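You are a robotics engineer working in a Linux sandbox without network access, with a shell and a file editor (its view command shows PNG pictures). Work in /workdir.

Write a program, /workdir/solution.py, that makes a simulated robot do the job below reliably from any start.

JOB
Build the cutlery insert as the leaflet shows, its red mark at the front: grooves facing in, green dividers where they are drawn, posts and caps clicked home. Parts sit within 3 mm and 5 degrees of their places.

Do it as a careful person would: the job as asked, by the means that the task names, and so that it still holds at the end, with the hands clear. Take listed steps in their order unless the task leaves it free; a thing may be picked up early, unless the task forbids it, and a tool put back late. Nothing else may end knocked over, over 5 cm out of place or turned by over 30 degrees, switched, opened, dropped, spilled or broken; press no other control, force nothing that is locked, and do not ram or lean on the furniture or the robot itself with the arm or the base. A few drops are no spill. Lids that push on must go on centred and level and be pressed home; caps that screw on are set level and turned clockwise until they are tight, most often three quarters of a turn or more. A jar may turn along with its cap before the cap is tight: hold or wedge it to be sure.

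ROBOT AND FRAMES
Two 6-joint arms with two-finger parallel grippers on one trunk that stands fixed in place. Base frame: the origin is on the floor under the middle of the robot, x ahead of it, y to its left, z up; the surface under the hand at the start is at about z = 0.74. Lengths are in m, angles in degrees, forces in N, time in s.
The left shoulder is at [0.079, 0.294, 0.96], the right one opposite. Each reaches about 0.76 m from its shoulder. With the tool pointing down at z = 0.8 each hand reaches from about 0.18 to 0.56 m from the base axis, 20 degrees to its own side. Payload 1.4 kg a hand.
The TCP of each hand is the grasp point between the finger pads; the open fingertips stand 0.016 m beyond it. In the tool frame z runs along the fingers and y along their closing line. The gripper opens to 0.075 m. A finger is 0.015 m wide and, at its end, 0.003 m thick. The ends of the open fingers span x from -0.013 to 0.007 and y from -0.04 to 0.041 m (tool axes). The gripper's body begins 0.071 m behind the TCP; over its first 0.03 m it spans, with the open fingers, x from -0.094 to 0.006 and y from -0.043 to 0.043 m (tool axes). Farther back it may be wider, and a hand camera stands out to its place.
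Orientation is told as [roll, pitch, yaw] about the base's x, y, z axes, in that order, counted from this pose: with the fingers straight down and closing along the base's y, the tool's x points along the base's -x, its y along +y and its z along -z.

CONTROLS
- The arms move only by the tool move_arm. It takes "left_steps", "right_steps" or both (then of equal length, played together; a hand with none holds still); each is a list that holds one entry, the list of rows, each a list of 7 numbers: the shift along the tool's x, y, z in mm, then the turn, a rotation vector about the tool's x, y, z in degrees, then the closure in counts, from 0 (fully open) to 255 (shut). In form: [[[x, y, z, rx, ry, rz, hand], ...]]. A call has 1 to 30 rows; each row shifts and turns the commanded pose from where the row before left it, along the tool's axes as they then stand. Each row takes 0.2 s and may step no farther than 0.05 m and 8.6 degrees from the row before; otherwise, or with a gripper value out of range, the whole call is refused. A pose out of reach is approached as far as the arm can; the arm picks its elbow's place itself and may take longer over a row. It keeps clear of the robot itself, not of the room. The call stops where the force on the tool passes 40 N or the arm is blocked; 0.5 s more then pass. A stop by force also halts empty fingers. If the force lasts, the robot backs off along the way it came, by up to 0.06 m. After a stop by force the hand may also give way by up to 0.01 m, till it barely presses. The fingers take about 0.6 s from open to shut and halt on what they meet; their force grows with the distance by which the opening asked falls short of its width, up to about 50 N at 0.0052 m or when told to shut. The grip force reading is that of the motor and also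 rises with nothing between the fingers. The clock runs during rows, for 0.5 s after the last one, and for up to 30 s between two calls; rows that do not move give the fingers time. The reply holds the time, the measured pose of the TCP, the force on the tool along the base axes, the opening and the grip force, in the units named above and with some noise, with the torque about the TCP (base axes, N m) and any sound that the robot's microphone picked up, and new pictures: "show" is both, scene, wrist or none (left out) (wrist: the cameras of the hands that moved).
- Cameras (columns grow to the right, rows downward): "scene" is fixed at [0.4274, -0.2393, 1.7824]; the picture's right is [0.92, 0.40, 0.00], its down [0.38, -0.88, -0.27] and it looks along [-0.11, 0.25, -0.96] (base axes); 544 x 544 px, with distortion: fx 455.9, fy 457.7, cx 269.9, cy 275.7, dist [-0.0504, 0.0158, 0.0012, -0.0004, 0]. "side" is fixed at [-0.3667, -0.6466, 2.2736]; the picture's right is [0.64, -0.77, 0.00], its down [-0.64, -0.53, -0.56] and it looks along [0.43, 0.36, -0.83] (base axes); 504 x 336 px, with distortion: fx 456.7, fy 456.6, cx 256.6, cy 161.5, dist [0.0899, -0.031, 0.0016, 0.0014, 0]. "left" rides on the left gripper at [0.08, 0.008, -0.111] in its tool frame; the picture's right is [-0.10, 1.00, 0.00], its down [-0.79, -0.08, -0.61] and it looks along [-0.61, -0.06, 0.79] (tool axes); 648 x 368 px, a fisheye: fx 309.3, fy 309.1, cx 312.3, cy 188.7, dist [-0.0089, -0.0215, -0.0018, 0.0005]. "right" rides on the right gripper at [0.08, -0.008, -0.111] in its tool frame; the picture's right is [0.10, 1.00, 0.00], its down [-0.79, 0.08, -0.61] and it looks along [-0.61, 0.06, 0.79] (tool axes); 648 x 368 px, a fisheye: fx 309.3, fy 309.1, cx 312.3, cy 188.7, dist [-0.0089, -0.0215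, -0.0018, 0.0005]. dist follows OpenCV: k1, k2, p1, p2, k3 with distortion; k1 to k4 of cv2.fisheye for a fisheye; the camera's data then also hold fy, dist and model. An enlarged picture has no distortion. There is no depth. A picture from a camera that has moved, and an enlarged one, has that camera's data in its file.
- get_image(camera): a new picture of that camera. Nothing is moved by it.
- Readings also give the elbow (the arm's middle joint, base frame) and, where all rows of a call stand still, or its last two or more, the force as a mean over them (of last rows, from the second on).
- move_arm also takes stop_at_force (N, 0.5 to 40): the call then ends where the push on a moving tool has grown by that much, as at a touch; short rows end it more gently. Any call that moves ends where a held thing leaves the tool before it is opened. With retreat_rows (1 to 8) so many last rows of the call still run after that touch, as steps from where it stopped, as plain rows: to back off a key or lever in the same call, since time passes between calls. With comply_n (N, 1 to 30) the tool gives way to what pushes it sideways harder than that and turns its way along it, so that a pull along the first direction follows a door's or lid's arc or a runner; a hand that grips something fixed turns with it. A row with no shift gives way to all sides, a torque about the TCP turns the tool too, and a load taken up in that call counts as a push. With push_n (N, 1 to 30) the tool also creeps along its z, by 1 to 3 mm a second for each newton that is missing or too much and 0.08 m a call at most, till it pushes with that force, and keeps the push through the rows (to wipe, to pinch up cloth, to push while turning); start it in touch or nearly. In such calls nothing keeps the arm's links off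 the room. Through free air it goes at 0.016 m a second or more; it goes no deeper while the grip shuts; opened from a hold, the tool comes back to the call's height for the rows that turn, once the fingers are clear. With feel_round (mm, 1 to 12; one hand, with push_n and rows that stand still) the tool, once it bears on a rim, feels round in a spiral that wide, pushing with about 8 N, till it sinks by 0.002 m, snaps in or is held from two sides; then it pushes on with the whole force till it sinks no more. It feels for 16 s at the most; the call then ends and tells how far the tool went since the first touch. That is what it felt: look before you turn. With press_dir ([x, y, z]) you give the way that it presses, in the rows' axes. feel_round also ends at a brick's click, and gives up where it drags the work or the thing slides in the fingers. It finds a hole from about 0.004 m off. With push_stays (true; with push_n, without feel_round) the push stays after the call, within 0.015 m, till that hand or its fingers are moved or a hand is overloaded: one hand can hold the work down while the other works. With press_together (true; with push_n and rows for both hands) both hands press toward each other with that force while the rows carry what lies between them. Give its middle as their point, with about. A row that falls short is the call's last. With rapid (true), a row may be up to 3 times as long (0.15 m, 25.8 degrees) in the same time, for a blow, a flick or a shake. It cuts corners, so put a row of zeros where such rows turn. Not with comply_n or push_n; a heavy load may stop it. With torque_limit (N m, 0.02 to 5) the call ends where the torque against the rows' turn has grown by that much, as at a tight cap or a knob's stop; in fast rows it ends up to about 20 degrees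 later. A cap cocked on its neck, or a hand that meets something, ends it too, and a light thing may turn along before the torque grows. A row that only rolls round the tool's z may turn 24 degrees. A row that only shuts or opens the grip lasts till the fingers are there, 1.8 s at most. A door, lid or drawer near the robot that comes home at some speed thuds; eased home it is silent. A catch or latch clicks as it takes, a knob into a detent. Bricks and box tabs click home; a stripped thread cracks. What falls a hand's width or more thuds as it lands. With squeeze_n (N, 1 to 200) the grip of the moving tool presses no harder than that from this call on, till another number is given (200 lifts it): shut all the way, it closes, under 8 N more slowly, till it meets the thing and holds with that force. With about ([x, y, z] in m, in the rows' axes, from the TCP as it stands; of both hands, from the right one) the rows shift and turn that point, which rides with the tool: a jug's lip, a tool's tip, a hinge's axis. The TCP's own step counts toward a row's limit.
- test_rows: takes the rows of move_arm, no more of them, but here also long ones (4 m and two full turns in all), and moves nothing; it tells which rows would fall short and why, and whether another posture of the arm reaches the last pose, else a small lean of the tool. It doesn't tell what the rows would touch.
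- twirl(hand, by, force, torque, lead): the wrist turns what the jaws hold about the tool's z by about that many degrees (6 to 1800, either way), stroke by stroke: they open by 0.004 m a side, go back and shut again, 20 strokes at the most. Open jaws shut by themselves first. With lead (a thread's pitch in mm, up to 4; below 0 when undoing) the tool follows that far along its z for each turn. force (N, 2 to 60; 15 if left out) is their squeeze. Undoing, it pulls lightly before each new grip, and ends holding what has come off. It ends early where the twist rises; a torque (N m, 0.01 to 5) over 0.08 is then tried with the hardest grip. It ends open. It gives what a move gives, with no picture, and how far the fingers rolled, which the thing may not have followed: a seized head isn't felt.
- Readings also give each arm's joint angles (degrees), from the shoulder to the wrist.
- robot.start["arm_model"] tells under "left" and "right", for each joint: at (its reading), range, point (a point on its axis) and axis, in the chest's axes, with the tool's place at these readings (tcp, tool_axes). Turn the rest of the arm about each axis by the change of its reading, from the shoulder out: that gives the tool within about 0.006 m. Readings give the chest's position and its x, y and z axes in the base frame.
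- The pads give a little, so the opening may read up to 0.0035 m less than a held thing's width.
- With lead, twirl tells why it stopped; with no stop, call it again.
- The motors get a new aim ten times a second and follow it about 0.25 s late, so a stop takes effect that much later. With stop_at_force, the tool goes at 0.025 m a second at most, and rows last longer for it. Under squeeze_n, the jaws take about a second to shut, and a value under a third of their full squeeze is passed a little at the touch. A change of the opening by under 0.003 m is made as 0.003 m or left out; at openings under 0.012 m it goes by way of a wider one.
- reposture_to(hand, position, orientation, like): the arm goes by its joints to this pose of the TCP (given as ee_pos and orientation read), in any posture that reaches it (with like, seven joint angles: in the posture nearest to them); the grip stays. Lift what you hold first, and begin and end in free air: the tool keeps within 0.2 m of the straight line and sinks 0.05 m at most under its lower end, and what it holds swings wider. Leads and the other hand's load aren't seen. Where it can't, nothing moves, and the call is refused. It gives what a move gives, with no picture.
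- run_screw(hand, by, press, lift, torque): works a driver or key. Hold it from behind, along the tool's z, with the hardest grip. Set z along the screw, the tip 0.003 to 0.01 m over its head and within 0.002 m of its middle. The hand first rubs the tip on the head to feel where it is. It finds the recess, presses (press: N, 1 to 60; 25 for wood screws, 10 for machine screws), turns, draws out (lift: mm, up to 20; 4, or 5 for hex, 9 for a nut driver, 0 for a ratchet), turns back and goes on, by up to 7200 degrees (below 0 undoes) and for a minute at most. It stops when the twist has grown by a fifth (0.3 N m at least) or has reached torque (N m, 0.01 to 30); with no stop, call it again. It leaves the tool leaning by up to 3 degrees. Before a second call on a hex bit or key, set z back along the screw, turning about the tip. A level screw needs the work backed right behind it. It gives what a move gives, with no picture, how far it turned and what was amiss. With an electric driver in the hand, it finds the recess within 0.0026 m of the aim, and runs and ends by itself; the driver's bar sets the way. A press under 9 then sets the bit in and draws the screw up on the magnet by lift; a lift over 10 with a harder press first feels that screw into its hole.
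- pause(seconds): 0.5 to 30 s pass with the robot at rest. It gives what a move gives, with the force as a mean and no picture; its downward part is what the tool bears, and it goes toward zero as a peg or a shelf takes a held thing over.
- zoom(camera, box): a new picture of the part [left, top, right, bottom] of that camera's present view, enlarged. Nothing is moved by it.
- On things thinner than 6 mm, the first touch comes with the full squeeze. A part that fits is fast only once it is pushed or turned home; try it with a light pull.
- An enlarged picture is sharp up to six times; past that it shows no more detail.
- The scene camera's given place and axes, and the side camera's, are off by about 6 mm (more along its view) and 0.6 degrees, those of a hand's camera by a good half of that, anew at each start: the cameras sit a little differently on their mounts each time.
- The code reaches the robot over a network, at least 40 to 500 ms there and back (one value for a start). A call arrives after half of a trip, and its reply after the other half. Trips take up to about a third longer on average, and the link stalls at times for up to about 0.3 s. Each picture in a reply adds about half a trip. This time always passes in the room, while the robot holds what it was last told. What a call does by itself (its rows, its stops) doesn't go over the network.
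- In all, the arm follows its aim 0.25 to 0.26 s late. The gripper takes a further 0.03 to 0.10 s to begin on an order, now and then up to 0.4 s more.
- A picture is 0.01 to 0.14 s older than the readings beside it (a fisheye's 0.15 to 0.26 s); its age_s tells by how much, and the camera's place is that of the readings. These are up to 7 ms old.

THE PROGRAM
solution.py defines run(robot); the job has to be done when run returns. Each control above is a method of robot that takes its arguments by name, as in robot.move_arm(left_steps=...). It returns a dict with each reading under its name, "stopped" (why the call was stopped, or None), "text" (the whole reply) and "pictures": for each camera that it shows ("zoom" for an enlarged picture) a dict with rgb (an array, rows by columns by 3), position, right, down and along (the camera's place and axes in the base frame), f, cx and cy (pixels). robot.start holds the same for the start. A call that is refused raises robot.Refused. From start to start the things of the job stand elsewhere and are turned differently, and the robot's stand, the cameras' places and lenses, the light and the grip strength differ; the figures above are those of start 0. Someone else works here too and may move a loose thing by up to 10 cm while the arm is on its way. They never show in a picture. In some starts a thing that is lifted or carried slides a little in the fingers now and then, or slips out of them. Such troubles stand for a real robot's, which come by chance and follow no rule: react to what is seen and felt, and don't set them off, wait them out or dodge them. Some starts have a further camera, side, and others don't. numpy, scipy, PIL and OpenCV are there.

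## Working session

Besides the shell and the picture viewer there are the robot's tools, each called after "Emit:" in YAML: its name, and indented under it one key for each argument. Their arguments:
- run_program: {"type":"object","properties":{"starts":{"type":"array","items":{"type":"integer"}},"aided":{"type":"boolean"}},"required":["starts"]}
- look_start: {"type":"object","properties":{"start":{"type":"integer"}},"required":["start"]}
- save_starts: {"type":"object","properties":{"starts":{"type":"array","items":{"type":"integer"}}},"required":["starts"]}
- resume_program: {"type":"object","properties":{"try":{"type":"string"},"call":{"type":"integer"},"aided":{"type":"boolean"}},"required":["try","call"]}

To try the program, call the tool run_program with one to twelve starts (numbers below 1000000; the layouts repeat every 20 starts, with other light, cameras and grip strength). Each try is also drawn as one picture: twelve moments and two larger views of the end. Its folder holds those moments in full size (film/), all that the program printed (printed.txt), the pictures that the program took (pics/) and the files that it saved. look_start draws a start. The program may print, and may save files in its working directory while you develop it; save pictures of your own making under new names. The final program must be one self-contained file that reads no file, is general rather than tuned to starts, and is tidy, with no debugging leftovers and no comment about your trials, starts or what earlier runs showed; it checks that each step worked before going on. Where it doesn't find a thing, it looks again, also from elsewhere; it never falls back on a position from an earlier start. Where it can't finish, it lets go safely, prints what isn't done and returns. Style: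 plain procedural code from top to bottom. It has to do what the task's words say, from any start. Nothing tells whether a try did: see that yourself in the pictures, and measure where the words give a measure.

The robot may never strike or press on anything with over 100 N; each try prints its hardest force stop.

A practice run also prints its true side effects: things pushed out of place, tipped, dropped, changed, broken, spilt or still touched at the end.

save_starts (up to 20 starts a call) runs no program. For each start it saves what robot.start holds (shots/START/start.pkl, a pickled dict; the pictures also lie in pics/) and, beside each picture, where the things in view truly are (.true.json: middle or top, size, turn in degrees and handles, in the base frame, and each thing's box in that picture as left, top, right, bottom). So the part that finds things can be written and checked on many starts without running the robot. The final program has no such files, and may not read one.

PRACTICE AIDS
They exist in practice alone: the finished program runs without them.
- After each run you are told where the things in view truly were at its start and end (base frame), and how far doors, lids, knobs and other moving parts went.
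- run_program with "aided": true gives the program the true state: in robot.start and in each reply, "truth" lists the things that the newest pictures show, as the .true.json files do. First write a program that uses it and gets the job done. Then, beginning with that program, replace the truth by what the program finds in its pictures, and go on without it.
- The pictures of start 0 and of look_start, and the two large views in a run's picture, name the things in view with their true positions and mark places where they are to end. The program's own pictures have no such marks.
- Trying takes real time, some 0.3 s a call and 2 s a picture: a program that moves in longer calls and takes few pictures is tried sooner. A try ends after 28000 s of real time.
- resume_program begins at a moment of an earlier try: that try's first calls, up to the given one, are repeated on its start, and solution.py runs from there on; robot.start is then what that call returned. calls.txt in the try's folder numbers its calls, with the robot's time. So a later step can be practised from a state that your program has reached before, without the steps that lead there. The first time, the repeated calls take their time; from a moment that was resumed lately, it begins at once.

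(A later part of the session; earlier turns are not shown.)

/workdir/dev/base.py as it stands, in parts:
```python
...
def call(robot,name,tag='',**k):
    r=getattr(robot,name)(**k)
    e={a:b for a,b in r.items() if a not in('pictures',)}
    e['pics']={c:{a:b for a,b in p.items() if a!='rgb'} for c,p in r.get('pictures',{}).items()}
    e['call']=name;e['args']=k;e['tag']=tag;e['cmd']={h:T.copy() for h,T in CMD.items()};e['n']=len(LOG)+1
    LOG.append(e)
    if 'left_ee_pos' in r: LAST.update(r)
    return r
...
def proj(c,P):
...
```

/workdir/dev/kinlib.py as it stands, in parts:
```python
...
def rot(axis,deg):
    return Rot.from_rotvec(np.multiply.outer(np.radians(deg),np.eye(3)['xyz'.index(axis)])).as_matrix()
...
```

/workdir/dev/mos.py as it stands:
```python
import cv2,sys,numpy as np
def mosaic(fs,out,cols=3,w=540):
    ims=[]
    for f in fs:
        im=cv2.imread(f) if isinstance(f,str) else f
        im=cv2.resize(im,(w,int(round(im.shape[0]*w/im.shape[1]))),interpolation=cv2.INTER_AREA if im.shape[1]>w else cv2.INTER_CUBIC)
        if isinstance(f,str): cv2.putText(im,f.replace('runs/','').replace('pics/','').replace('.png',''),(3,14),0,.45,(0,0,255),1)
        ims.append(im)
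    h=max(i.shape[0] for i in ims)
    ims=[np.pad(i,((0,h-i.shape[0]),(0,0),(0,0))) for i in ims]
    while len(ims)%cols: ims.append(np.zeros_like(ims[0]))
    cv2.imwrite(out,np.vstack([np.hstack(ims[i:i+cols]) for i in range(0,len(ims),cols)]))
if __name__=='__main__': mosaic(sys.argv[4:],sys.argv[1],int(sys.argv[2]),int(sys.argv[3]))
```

View /workdir/v/a.png

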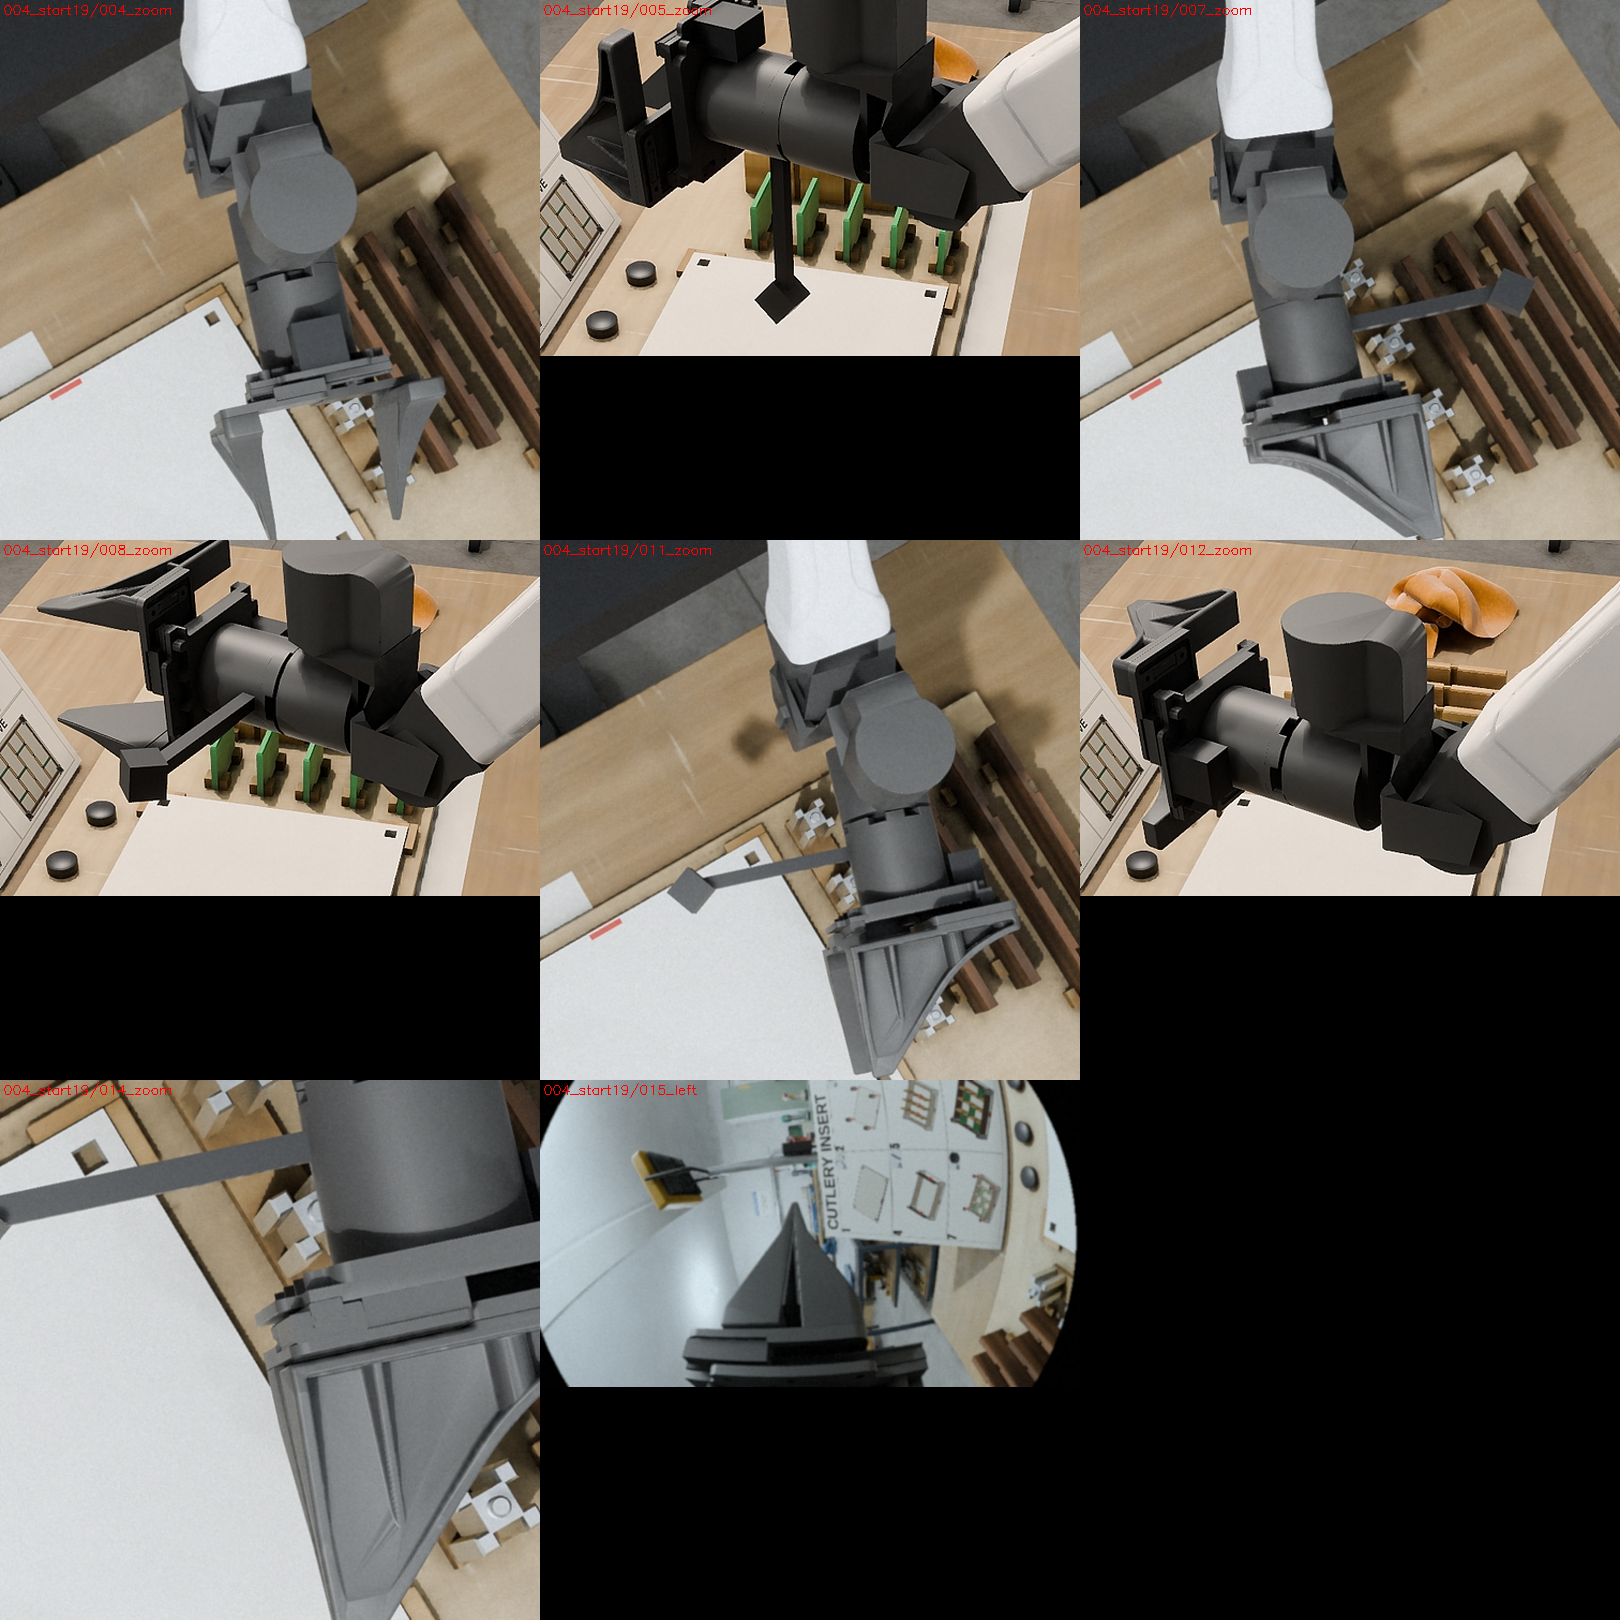

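```bash
cd /workdir; d=runs/004_start19/pics; python3 dev/mos.py v/a.png 3 540 $d/018_left.png $d/024_left.png $d/028_right.png; python3 dev/mos.py v/b.png 3 540 $d/019_zoom.png $d/021_zoom.png $d/025_zoom.png $d/027_zoom.png $d/030_zoom.png $d/031_zoom.png; python3 -c "
import cv2,numpy as np
cv2.imwrite('v/a.png',np.vstack([cv2.imread('v/a.png'),cv2.imread('v/b.png')]))"
```

```text
(no output)
```

View /workdir/v/a.png

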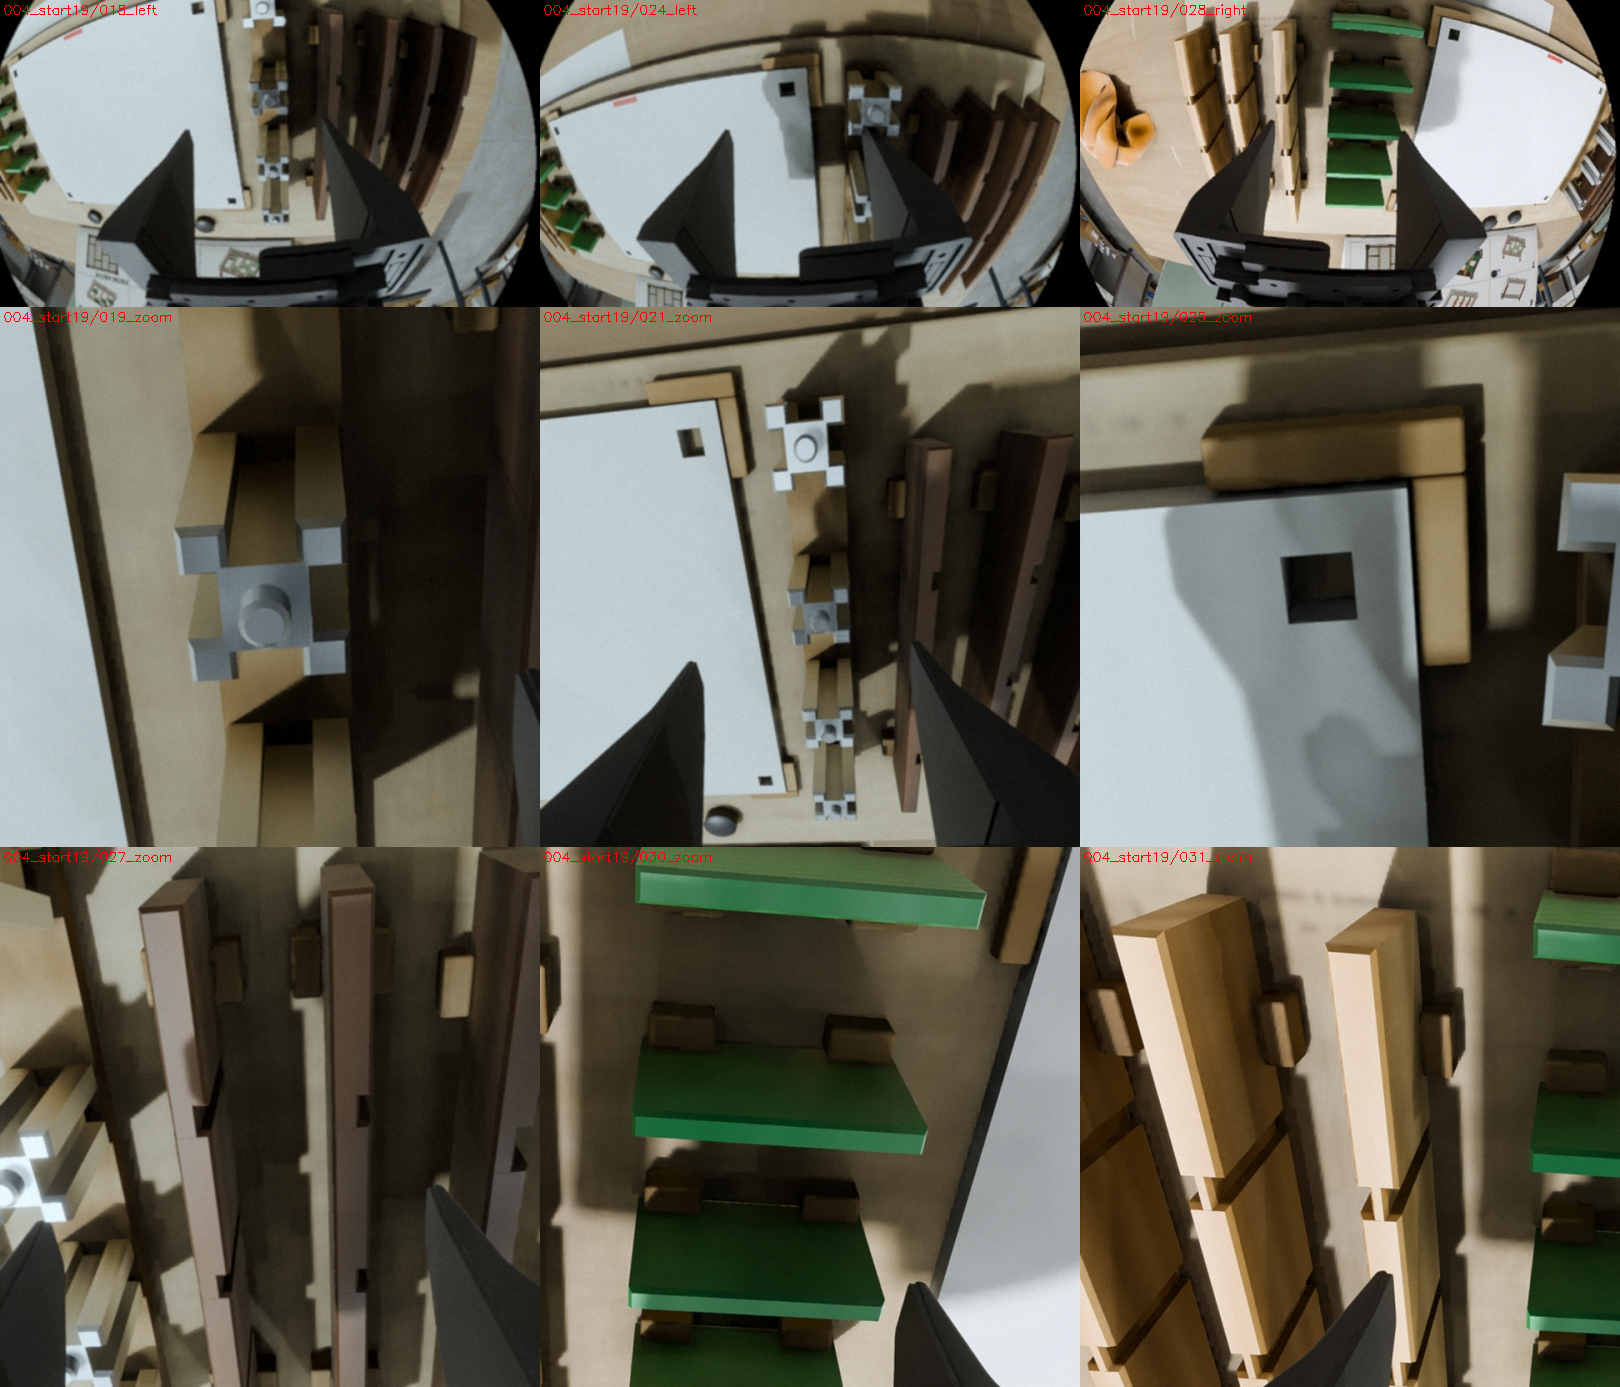

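```bash
cd /workdir
cat > dev/util.py <<'E'
import json,glob,cv2,numpy as np,pickle
from scipy.spatial.transform import Rotation as Rot
np.set_printoptions(precision=4,suppress=True,linewidth=150)
def load(f):
    c=json.load(open(f.replace('.png','.json')))
    for k in('position','right','down','along'): c[k]=np.array(c[k])
    c['rgb']=cv2.imread(f)[:,:,::-1].copy();return c
KIT={0:(.39,0),13:(.39,0),17:(.39,.05),14:(.49,.05),19:(.49,.05),11:(.54,0),16:(.54,0),8:(.54,.05),10:(.54,.05)}
for i in(1,3,4,6):KIT[i]=(.44,0)
for i in(2,5,7,9,12,15,18):KIT[i]=(.44,.05)
def kit_of(f):
    s=int(f.split('start')[1].split('/')[0].split('_')[0]);return np.array(KIT[s%20]+(.752,))
E
cat > dev/m1.py <<'E'
import sys;sys.path.insert(0,'dev')
from util import *
exec(open('dev/kinlib.py').read());exec(open('dev/base.py').read())
# rectify the scene zooms on a plane
def rect(fs,z,x0,x1,y0,y1,res=.0003):
    xs=np.arange(x1,x0,-res);ys=np.arange(y1,y0,-res);X,Y=np.meshgrid(xs,ys,indexing='ij')
    out=np.zeros(X.shape+(3,),np.uint8)
    for f in fs:
        c=load(f);uv=proj(c,np.c_[X.ravel(),Y.ravel(),np.full(X.size,z)]+kit_of(f)).astype(np.float32).reshape(X.shape+(2,))
        m=(uv>1).all(2)&(uv<c['rgb'].shape[0]-2).all(2);out[m]=cv2.remap(c['rgb'],uv[...,0],uv[...,1],1)[m]
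    out=out[:,:,::-1].copy()
    for x in np.arange(np.ceil(x0/.05)*.05,x1,.05): r=int((x1-x)/res);cv2.line(out,(0,r),(out.shape[1],r),(255,0,0),1);cv2.putText(out,'%.2f'%x,(0,r-2),0,.45,(0,0,255))
    for y in np.arange(np.ceil(y0/.05)*.05,y1,.05): r=int((y1-y)/res);cv2.line(out,(r,0),(r,out.shape[0]),(255,0,0),1);cv2.putText(out,'%.2f'%y,(r+2,12),0,.45,(0,0,255))
    return out
d='runs/003_start4/pics/'
fs=[d+'002_scene.png']+sorted(glob.glob(d+'*zoom.png'))[2:]
cv2.imwrite('v/a.png',rect(fs,0.008,-.17,.22,-.42,.42,.0005))
E
python3 dev/m1.py
```

```text
(no output)
```

View /workdir/v/a.png

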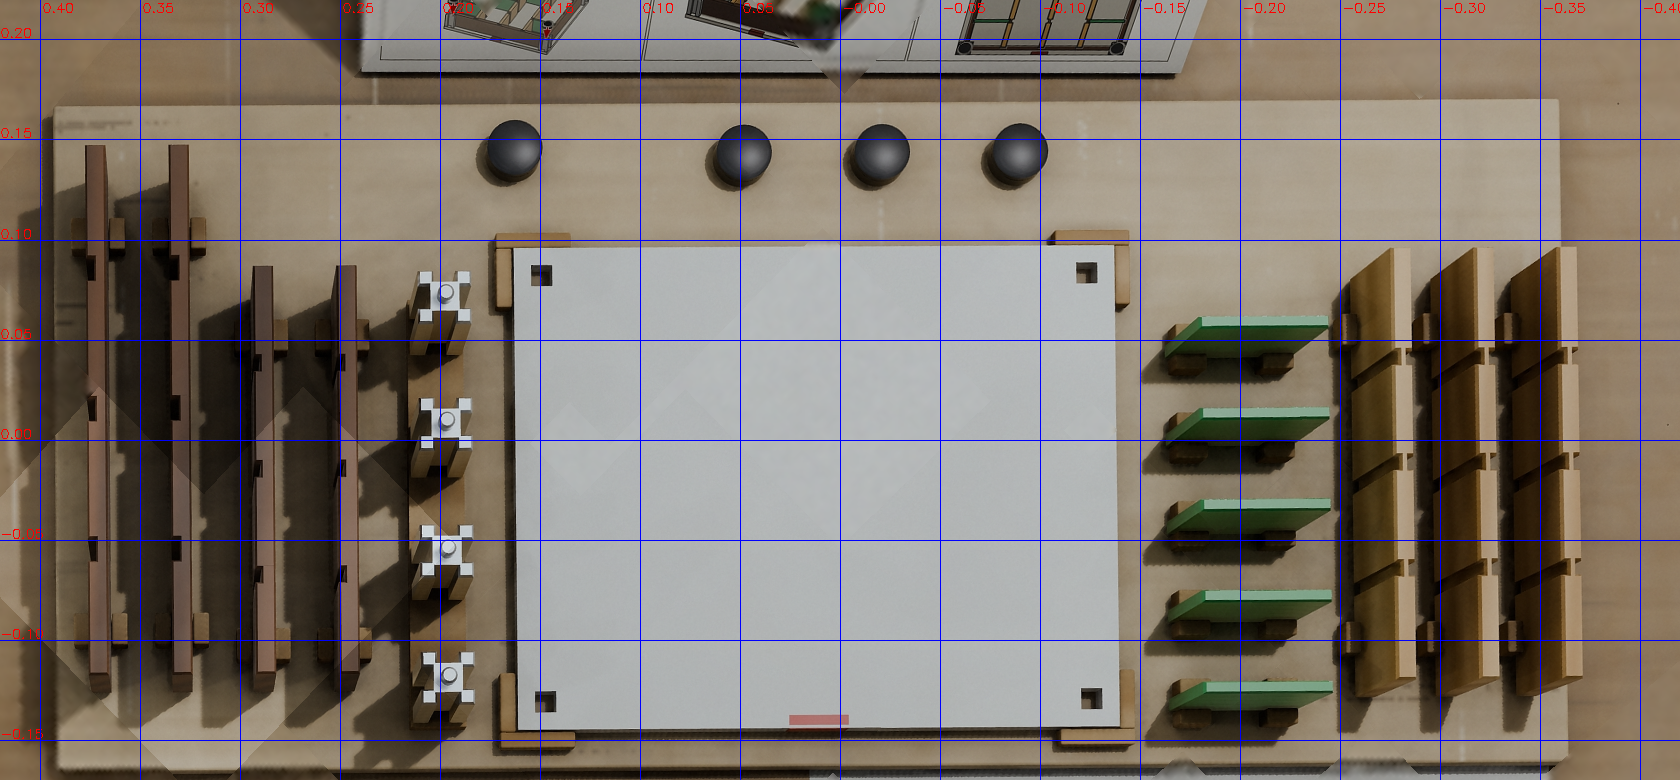

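```bash
cd /workdir; cat > dev/geo.py <<'E'
# parametric kit geometry, in mm, for measuring
G=dict(pw=120.,pl=150.,pt=8.,hx=106.5,hy=136.5,hole=5.3,
  post=13.,slot=5.5,core=5.5,pz0=9.,pz1=63.,pcw=.8,pch=2.,stud=4.,studh=4.,
  wl=130.5,ws=100.5,wp=106.5,wg=32.,wh=50.,wt=5.,gt=3.,cw=.8,ch=2.5,gcw=.5,gch=2.,
  gl=68.25,gs=53.25,glw=5.5,gld=5.,gsw=3.5,gsd=3.5,
  bx0=-140.,bx1=193.,by=375.,jw=7.,jl=36.,jh=6.,jg=.5)
def loop(xy,z):
    p=np.c_[xy,np.full(len(xy),z)];return np.stack([p,np.roll(p,-1,0)],1)
def upright(xy,z0,z1):
    return np.stack([np.c_[xy,np.full(len(xy),z0)],np.c_[xy,np.full(len(xy),z1)]],1)
def rect(x0,x1,y0,y1): return np.array([[x0,y0],[x1,y0],[x1,y1],[x0,y1]],float)
def slab(g,half,t,grooves,gw,gd,sides,cw,ch):
    def outline(i):
        pts=[]
        for s in(-1,1):
            pts.append([s*(half-i),s*(t-i)])
            if s in sides:
                for c in sorted(grooves,reverse=s>0):
                    pts+=[[c+s*(gw+i),s*(t-i)],[c+s*(gw+i),s*(t-gd-i*0)],[c-s*(gw+i),s*(t-gd-i*0)],[c-s*(gw+i),s*(t-i)]]
            pts.append([-s*(half-i),s*(t-i)])
        return np.array(pts)
    o=outline(0);H=g['wh']
    E=np.concatenate([loop(outline(cw),H),loop(o,H-ch),upright(o,0,H-ch),loop(o,0)])
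    y0=-t+gd*(-1 in sides);y1=t-gd*(1 in sides)
    xs=[-half]+[v for c in sorted(grooves) for v in(c-gw,c+gw)]+[half]
    B=[[[-half,y0,0],[half,y1,H-ch]]]+[[[a,-t,0],[b,t,H-ch]] for a,b in zip(xs[::2],xs[1::2])]+[[[a+cw,-t+cw,0],[b-cw,t-cw,H]] for a,b in zip(xs[::2],xs[1::2])]
    return E,np.array(B,float)
def post(g):
    E=[];B=[];a=g['slot'];b=g['post'];c=g['pcw']
    for sx in(-1,1):
        for sy in(-1,1):
            o=rect(a,b,a,b)*[sx,sy];i=rect(a+c,b-c,a+c,b-c)*[sx,sy]
            E+=[loop(i,g['pz1']),loop(o,g['pz1']-g['pch']),upright(o,g['pz0'],g['pz1']-g['pch']),loop(o,g['pz0'])]
            B.append([[*o.min(0),g['pz0']],[*o.max(0),g['pz1']-g['pch']]]);B.append([[*i.min(0),g['pz0']],[*i.max(0),g['pz1']]])
    k=g['core'];E+=[loop(rect(-k,k,-k,k),g['pz1'])];B.append([[-k,-k,g['pz0']],[k,k,g['pz1']]])
    s=g['stud']*.8;B.append([[-s,-s,g['pz1']],[s,s,g['pz1']+g['studh']]])
    return np.concatenate(E),np.array(B,float)
def moved(m,x,y,yaw=0):
    E,B=m;R=rot('z',yaw);B=B@R.T+[x,y,0]
    return E@R.T+[x,y,0],np.stack([B.min(1),B.max(1)],1)
def kit(g):
    P=[]
    o=rect(-g['pw'],g['pw'],-g['pl'],g['pl']);E=[loop(o,g['pt'])]
    h=g['hole']
    for sx in(-1,1):
        for sy in(-1,1): E.append(loop(rect(-h,h,-h,h)+[sx*g['hx'],sy*g['hy']],g['pt']))
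    P.append((np.concatenate(E),np.array([[[-g['pw'],-g['pl'],0],[g['pw'],g['pl'],g['pt']]]])))
    L=slab(g,g['wl'],g['wt'],[-g['gl'],0,g['gl']],g['glw'],g['gld'],(1,),g['cw'],g['ch'])
    S=slab(g,g['ws'],g['wt'],[-g['gs'],0,g['gs']],g['gsw'],g['gsd'],(1,),g['cw'],g['ch'])
    D=slab(g,g['wp'],g['wt'],[-g['gs'],0,g['gs']],g['gsw'],g['gsd'],(1,-1),g['cw'],g['ch'])
    N=slab(g,g['wg'],g['gt'],[],0,0,(),g['gcw'],g['gch'])
    P+=[moved(L,30,y) for y in(321,362)]+[moved(S,0,y) for y in(239,280)]+[moved(D,0,y) for y in(-280,-321,-362)]
    P+=[moved(N,-110+45*i,-212,90) for i in range(5)]+[moved(post(g),-105+62*i,192) for i in range(4)]
    return np.concatenate([p[0] for p in P])/1000,np.concatenate([p[1] for p in P])/1000
E
cat > dev/vis.py <<'E'
def frame(p):
    T=np.eye(4);T[:3,:3]=np.c_[p['right'],p['down'],p['along']];T[:3,3]=p['position'];return T
def apply(T,P): return P@T[:3,:3].T+T[:3,3]
def pixel(pic,C): return C[...,:2]/C[...,2:]*pic['f']+[pic['cx'],pic['cy']]
def twist(d):
    T=np.eye(4);T[:3,:3]=Rot.from_rotvec(d[3:]).as_matrix();T[:3,3]=d[:3];return T
def tone(pic):
    if 'tone' not in pic:
        l=np.log(pic['rgb'].astype(np.float32)+14)
        pic['tone']=cv2.GaussianBlur(np.dstack([l.mean(2),1.2*(l[...,0]-l[...,2]),1.5*(l[...,1]-(l[...,0]+l[...,2])/2)]),(0,0),.7)
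    return pic['tone']
def hidden(eye,P,B,gap=.0004):
    d=P-eye;d[np.abs(d)<1e-9]=1e-9
    a=(B[:,0]+gap-eye)[None]/d[:,None];b=(B[:,1]-gap-eye)[None]/d[:,None]
    near=np.minimum(a,b).max(2);far=np.maximum(a,b).min(2)
    return ((near<far)&(near<1)&(far>0)).any(1)
def chunks(pic,M,E,B,length=14,mask=None):
    """M: model->camera. returns index of edge, fractions (n,2)"""
    C=apply(M,E);z=np.maximum(C[:,:,2].mean(1),.06)
    n=np.clip(np.round(np.linalg.norm(E[:,1]-E[:,0],axis=1)*pic['f']/z/length),1,60).astype(int)
    i=np.repeat(np.arange(len(E)),n);k=np.arange(len(i))-np.repeat(np.cumsum(n)-n,n)
    fr=np.c_[k+.1,k+.9]/n[i,None]
    S=E[i,:1]+fr[:,:,None]*(E[i,1:]-E[i,:1]);C=apply(M,S);u=pixel(pic,C);H,W=pic['rgb'].shape[:2]
    ok=(C[:,:,2]>.03).all(1)&((u>4)&(u<[W-5,H-5])).all((1,2))&(np.linalg.norm(u[:,1]-u[:,0],axis=1)>3)
    i,fr,S,u=i[ok],fr[ok],S[ok],u[ok]
    eye=np.linalg.inv(M)[:3,3]
    ok=~hidden(eye,S.reshape(-1,3),B).reshape(-1,2).any(1)
    if mask is not None: ok&=~mask[u[...,1].astype(int),u[...,0].astype(int)].any(1)
    return i[ok],fr[ok],S[ok]
def profiles(pic,M,S,reach,step=.5):
    u=pixel(pic,apply(M,S));t=u[:,1]-u[:,0];n=t[:,::-1]*[1,-1]/np.linalg.norm(t,axis=1)[:,None]
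    offs=np.arange(-reach-1,reach+1.01,step)
    pts=u[:,None,None,0]+np.linspace(0,1,7)[None,:,None,None]*t[:,None,None]+offs[None,None,:,None]*n[:,None,None]
    pts=pts.reshape(len(S),-1,2).astype(np.float32)
    v=cv2.remap(tone(pic),pts[...,0],pts[...,1],cv2.INTER_LINEAR,borderMode=cv2.BORDER_REPLICATE).reshape(len(S),7,len(offs),3).mean(1)
    k=int(round(1/step));return np.linalg.norm(v[:,2*k:]-v[:,:-2*k],axis=2),offs[k:-k],n
def jacobian(pic,M,P,n,F):
    """d(pixel.n)/d(twist of the model in frame F (given in camera frame))"""
    C=apply(M,P);g=np.c_[n,-(n*C[:,:2]).sum(1)/C[:,2]]*pic['f']/C[:,2:]
    return np.c_[g@F[:3,:3],np.cross(C-F[:3,3],g)@F[:3,:3]]
def peaks(r,offs):
    m=(r[:,1:-1]>r[:,:-2])&(r[:,1:-1]>=r[:,2:])&(r[:,1:-1]>.025)
    a,b,c=r[:,:-2],r[:,1:-1],r[:,2:]
    pos=offs[1:-1]+(offs[1]-offs[0])*.5*(a-c)/np.minimum(a-2*b+c,-1e-9)
    return np.where(m,pos,0),np.where(m,b/(b+.08),0)
def edge_maps(pic,blur):
    key=('maps',blur)
    if key not in pic:
        if 'thin' not in pic:
            t=cv2.GaussianBlur(tone(pic),(0,0),.8);gx=cv2.Sobel(t,cv2.CV_32F,1,0)/4;gy=cv2.Sobel(t,cv2.CV_32F,0,1)/4
            xx=(gx*gx).sum(2);yy=(gy*gy).sum(2);xy=(gx*gy).sum(2);ang=.5*np.arctan2(2*xy,xx-yy);mag=np.sqrt(xx+yy)
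            ed=cv2.Canny((mag*np.cos(ang)*1000).astype(np.int16),(mag*np.sin(ang)*1000).astype(np.int16),35,70,L2gradient=True)>0
            pic['thin']=[cv2.distanceTransform((~(ed&(np.abs(np.sin(ang-b*np.pi/12))<.27))).astype(np.uint8),cv2.DIST_L2,3) for b in range(12)]
        m=np.exp(-.5*(np.array(pic['thin'])/blur)**2)
        pic[key]=np.array([a-.7*cv2.blur(a,(61,61)) for a in m]);pic[key][:,[0,-1]]=0;pic[key][:,:,[0,-1]]=0
    return pic[key]
def search(pic,M,F,sig,E,B,mask=None,count=3000):
    rng=np.random.default_rng(0)
    S=chunks(pic,M,E,B,14,mask)[2];S=S[rng.permutation(len(S))[:350]]
    C=apply(M,S);u=pixel(pic,C);t=u[:,1]-u[:,0];n=t[:,::-1]*[1,-1]/np.linalg.norm(t,axis=1)[:,None]
    bins=np.round(np.arctan2(n[:,1],n[:,0])/np.pi*12).astype(int)%12
    L=apply(np.linalg.inv(F),C.mean(1)).astype(np.float32);H,W=pic['rgb'].shape[:2]
    J=jacobian(pic,M,S.mean(1),n,F);info=J.T@J/len(J);prior=np.diag(1/sig**2)
    def score(D,blur):
        R=(F[:3,:3]@Rot.from_rotvec(D[:,3:]).as_matrix()).astype(np.float32);p=(D[:,:3]@F[:3,:3].T+F[:3,3]).astype(np.float32)
        Q=R@L.T+p[:,:,None];k=pic['f']/np.maximum(Q[:,2],.01)
        x=np.clip(Q[:,0]*k+(pic['cx']+.5),0,W-1).astype(np.int32);y=np.clip(Q[:,1]*k+(pic['cy']+.5),0,H-1).astype(np.int32)
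        return edge_maps(pic,blur).ravel()[(bins*H+y)*W+x].mean(1)-.002*((D/sig)**2).sum(1)
    spread=np.sqrt(np.trace(info*np.outer(sig,sig)))
    D=rng.normal(size=(count*3,6))*sig*1.2;D[0]=0
    for blur in [b for b in(12,8,8,5,5,3,3,2,2) if b<=max(spread/1.5,3)]:
        s=score(D,blur);order=np.argsort(-s);keep=[]
        root=np.linalg.cholesky(info+1e-9*np.eye(6));X=D@root;free=np.ones(len(D),bool)
        for i in order[:600]:
            if free[i]:
                keep.append(i);free&=((X-X[i])**2).sum(1)>(blur*.5)**2
                if len(keep)==20:break
        best=D[keep];cov=np.linalg.inv(info*6/(blur*.9)**2+prior*3)
        D=np.r_[best,np.repeat(best,count//len(best),0)+rng.multivariate_normal(np.zeros(6),cov,count//len(best)*len(best))]
    s=score(D,2);i=s.argmax()
    return F@twist(D[i])@np.linalg.inv(F)@M,s[i]
def refine(pic,M,M0,F,sig,E,B,mask=None,scales=(2.5,1.5,1.,.7)):
    for sc in scales:
        i,fr,S=chunks(pic,M,E,B,14,mask)
        r,offs,n=profiles(pic,M,S,np.ceil(3*sc)+1);pos,wt=peaks(r,offs)
        J=jacobian(pic,M,S.mean(1),n,F);D=np.linalg.inv(F)@M@np.linalg.inv(M0)@F
        d0=np.r_[D[:3,3],Rot.from_matrix(D[:3,:3]).as_rotvec()];d=np.zeros(6)
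        for it in range(8):
            w=wt*np.exp(-.5*((pos-(J@d)[:,None])/sc)**2);w/=w.sum(1,keepdims=True)+.15
            W=w.sum(1);A=(J.T*W)@J+np.diag(1/sig**2)
            d=np.linalg.solve(A,J.T@(w*pos).sum(1)-d0/sig**2)
        M=F@twist(d)@np.linalg.inv(F)@M
    return M,np.linalg.inv(A),W.mean(),len(W)
def overlay(pic,M,E,B,mask=None,k=2):
    im=cv2.resize(pic['rgb'][:,:,::-1],None,fx=k,fy=k,interpolation=cv2.INTER_CUBIC)
    im=(255*(im/255.)**.7).astype(np.uint8)
    S=chunks(pic,M,E,B,14,mask)[2];u=(pixel(pic,apply(M,S))+.5)*k-.5
    for a,b in u: cv2.line(im,tuple(int(v*16) for v in a*.7+b*.3),tuple(int(v*16) for v in a*.3+b*.7),(0,0,255),1,cv2.LINE_AA,4)
    return im
E
cat > dev/m2.py <<'E'
import sys,time;sys.path.insert(0,'dev')
from util import *
from mos import mosaic
for f in('kinlib','base','geo','vis'):exec(open(f'dev/{f}.py').read())
E,B=kit(G);ims=[]
for f in ['runs/004_start19/pics/021_zoom.png','runs/004_start19/pics/022_zoom.png','runs/004_start19/pics/031_zoom.png','runs/003_start4/pics/006_zoom.png']:
    t=time.time();pic=load(f);T=frame(pic);T[:3,3]-=kit_of(f);M0=np.linalg.inv(T)
    sig=np.r_[[.006]*3,np.radians([3]*3)] if pic['position'][2]<1.4 else np.r_[[.006]*3,np.radians([.6]*3)]
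    F=np.eye(4)
    M,s=search(pic,M0,F,sig,E,B);M,cov,q,n=refine(pic,M,M0,F,sig,E,B)
    D=np.linalg.inv(M)@M0;print(f,s,q,n,(np.linalg.inv(M)[:3,3]-T[:3,3])*1000,Rot.from_matrix(D[:3,:3]).as_rotvec(degrees=True),time.time()-t)
    ims.append(overlay(pic,M,E,B))
mosaic(ims,'v/a.png',2,800)
E
python3 dev/m2.py
```

```text
runs/004_start19/pics/021_zoom.png 0.4431541083300216 0.560473388199189 1013 [10.2381  6.6155  1.7824] [-2.3707  2.4679  0.4311] 0.6178157329559326
runs/004_start19/pics/022_zoom.png 0.44992660791148736 0.5227031063665327 815 [8.6096 6.6093 0.7902] [-2.41    1.8426  0.3703] 0.4984323978424072
runs/004_start19/pics/031_zoom.png 0.5608243770583276 0.6179488267858074 986 [-6.2153  4.6434 -0.6613] [ 0.1779 -1.9411 -1.7122] 0.5397136211395264
runs/003_start4/pics/006_zoom.png 0.465363356002569 0.6784565215635956 562 [ 4.7713  0.0511 14.0166] [-0.2478 -0.709  -0.4348] 0.38857078552246094
```

View /workdir/v/a.png

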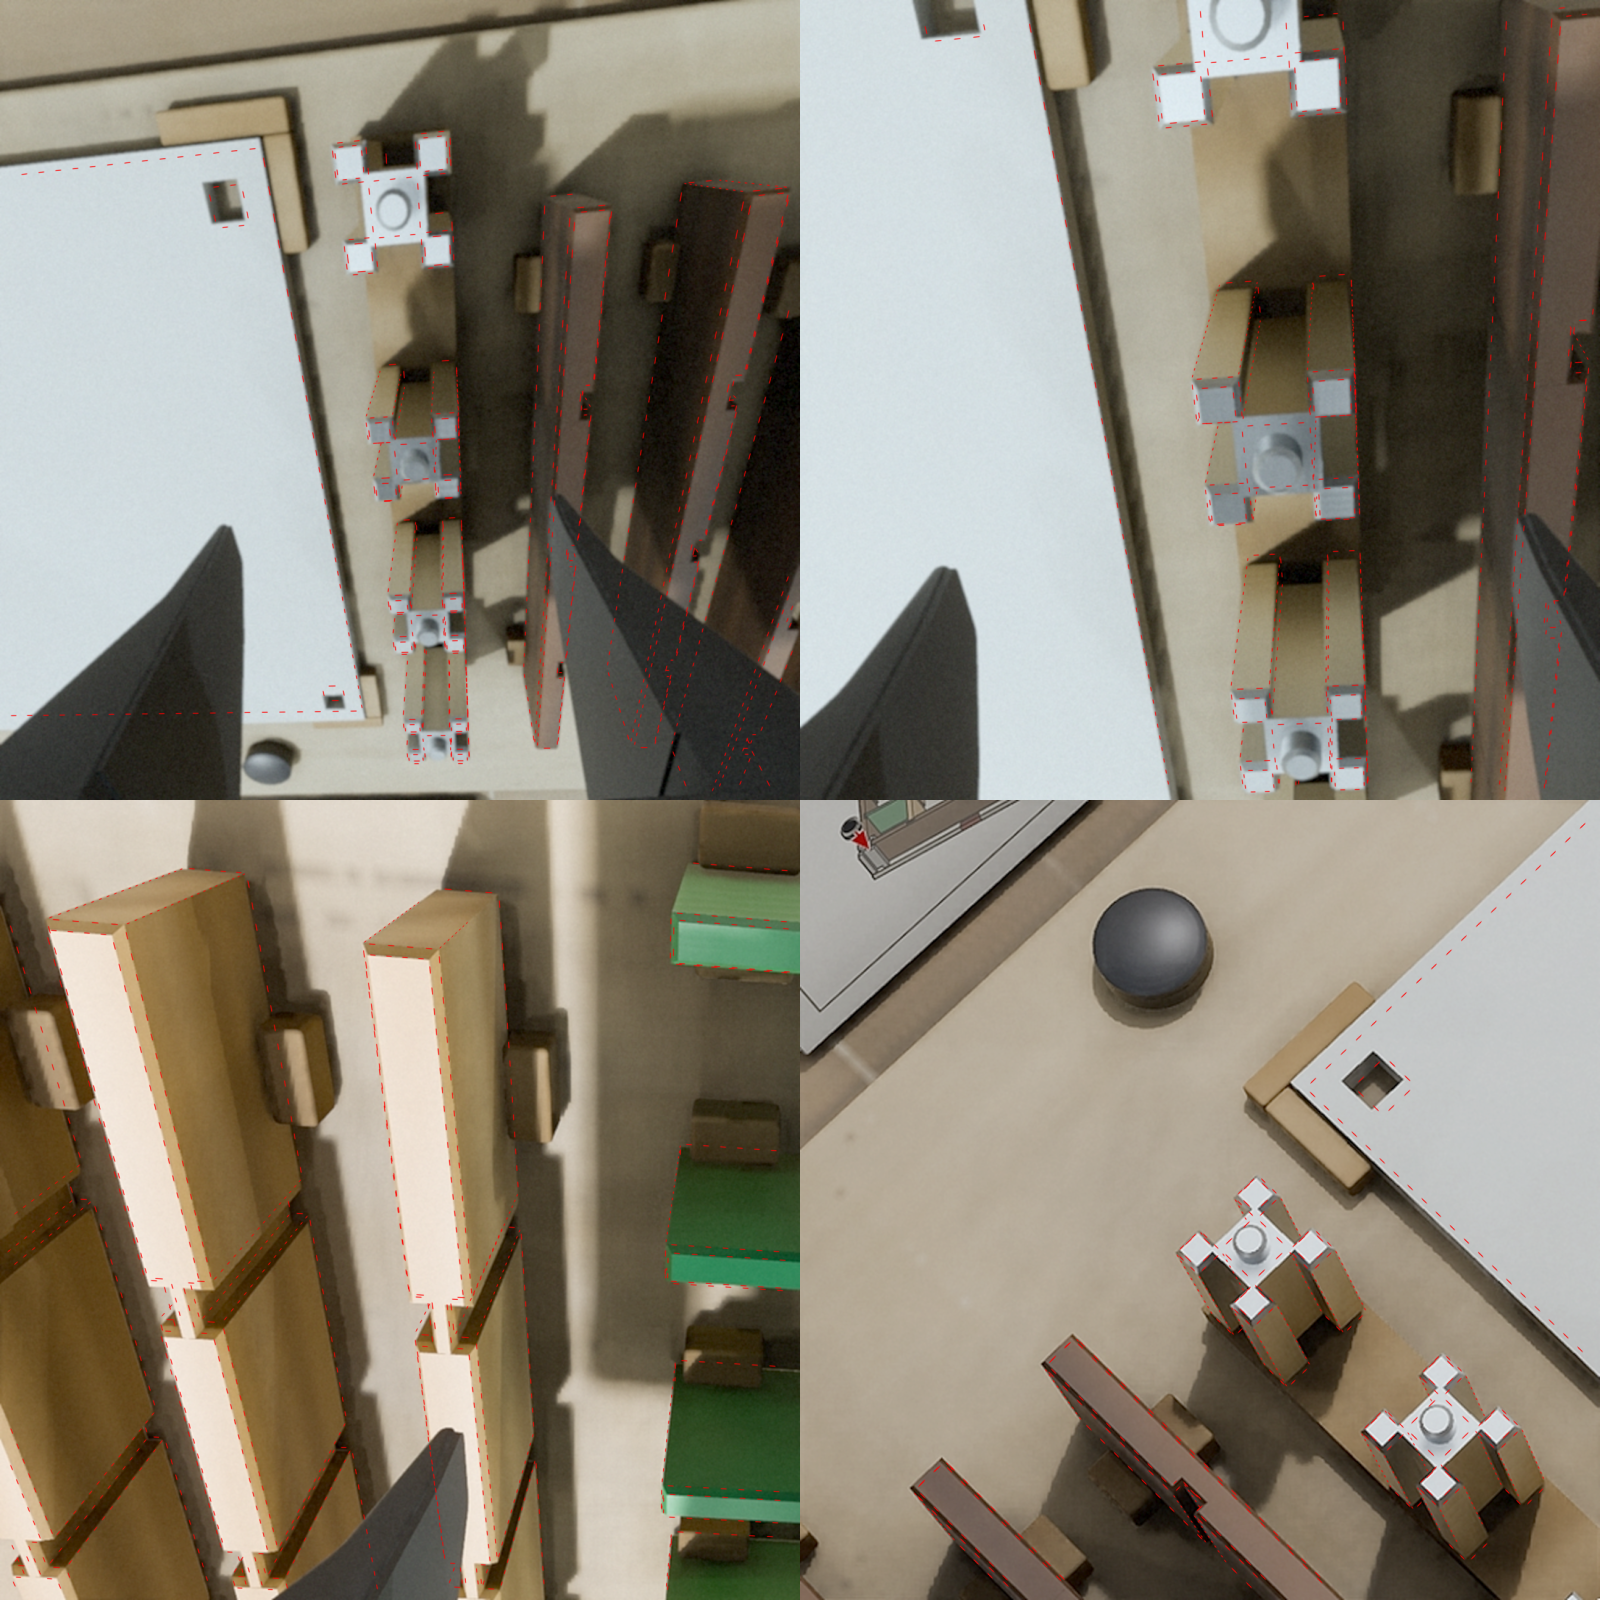

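```bash
cd /workdir; cat > dev/m3.py <<'E'
import sys,time;sys.path.insert(0,'dev')
from util import *
from mos import mosaic
for f in('kinlib','base','geo','vis'):exec(open(f'dev/{f}.py').read())
G.update(pw=123,pl=153,hx=108,hy=138,core=7,gl=69,gs=54,gld=4,gsd=3,pch=2)
names='pw pl pt hx hy hole post slot core pz0 pz1 pcw pch wl ws wp wg wh wt gt cw ch gcw gch gl gs glw gld gsw gsd'.split()
fs=[f'runs/004_start19/pics/0{i}_zoom.png' for i in(19,21,22,27,30,31)]
for d in glob.glob('runs/003_*'): fs+=sorted(glob.glob(d+'/pics/*zoom.png'))[2:]
E,B=kit(G);V=[]
for f in fs:
    pic=load(f);T=frame(pic);T[:3,3]-=kit_of(f);M0=np.linalg.inv(T)
    sig=np.r_[[.006]*3,np.radians([3]*3)] if pic['position'][2]<1.4 else np.r_[[.006]*3,np.radians([.6]*3)]
    M,s=search(pic,M0,np.eye(4),sig,E,B);M,cov,q,n=refine(pic,M,M0,np.eye(4),sig,E,B)
    pic={k:v for k,v in pic.items() if k in('rgb','f','cx','cy','position')}
    if s>.3: V.append([pic,M,M0,sig,f])
print(len(V),len(fs))
for sc in (2.5,2,1.5,1.,1.,.7,.7):
    E,B=kit(G);dE=[(kit({**G,k:G[k]+.01})[0]-E)/.01 for k in names]
    A=np.eye(len(names))*1.;b=np.zeros(len(names));Q=[]
    for v in V:
        pic,M,M0,sig,f=v
        M,cov,q,n=refine(pic,M,M0,np.eye(4),sig,E,B,scales=(sc,));v[1]=M;Q.append(q)
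        i,fr,S=chunks(pic,M,E,B);r,offs,n=profiles(pic,M,S,np.ceil(3*sc)+1);pos,wt=peaks(r,offs)
        J=jacobian(pic,M,S.mean(1),n,np.eye(4));m=fr.mean(1)[:,None]
        Jg=np.array([((d[i,0]*(1-m)+d[i,1]*m)@M[:3,:3].T*J[:,:3]).sum(1) for d in dE]).T
        w=wt*np.exp(-.5*(pos/sc)**2);w/=w.sum(1,keepdims=True)+.15;W=w.sum(1);y=(w*pos).sum(1)
        Aj=np.linalg.inv((J.T*W)@J+np.diag(1/sig**2));X=(Jg.T*W)@J
        A+=(Jg.T*W)@Jg-X@Aj@X.T;b+=Jg.T@y-X@Aj@(J.T@y)
    fix=[names.index(k) for k in('wh',)]
    A[fix,fix]+=1e7
    d=np.linalg.solve(A,b)*1.5
    for k,x in zip(names,d):G[k]+=x
    print(sc,np.mean(Q))
print(' '.join(f'{k}={G[k]:.2f}' for k in names))
E,B=kit(G)
mosaic([overlay(V[i][0],V[i][1],E,B) for i in(0,3,4,5)],'v/a.png',2,800)
E
python3 dev/m3.py
```

```text
78 78
2.5 0.8587599309612648
2 0.8512770396036234
1.5 0.8342197371315044
1.0 0.8057676959495428
1.0 0.8085868131399305
0.7 0.7801746930412644
0.7 0.7823405664320977
pw=122.30 pl=152.00 pt=9.67 hx=108.10 hy=137.85 hole=5.26 post=13.06 slot=5.33 core=7.16 pz0=9.64 pz1=60.70 pcw=0.94 pch=2.20 wl=130.67 ws=100.56 wp=106.62 wg=31.93 wh=50.00 wt=5.03 gt=2.98 cw=0.95 ch=2.20 gcw=0.61 gch=2.21 gl=68.91 gs=52.04 glw=5.35 gld=5.00 gsw=3.31 gsd=3.01
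```

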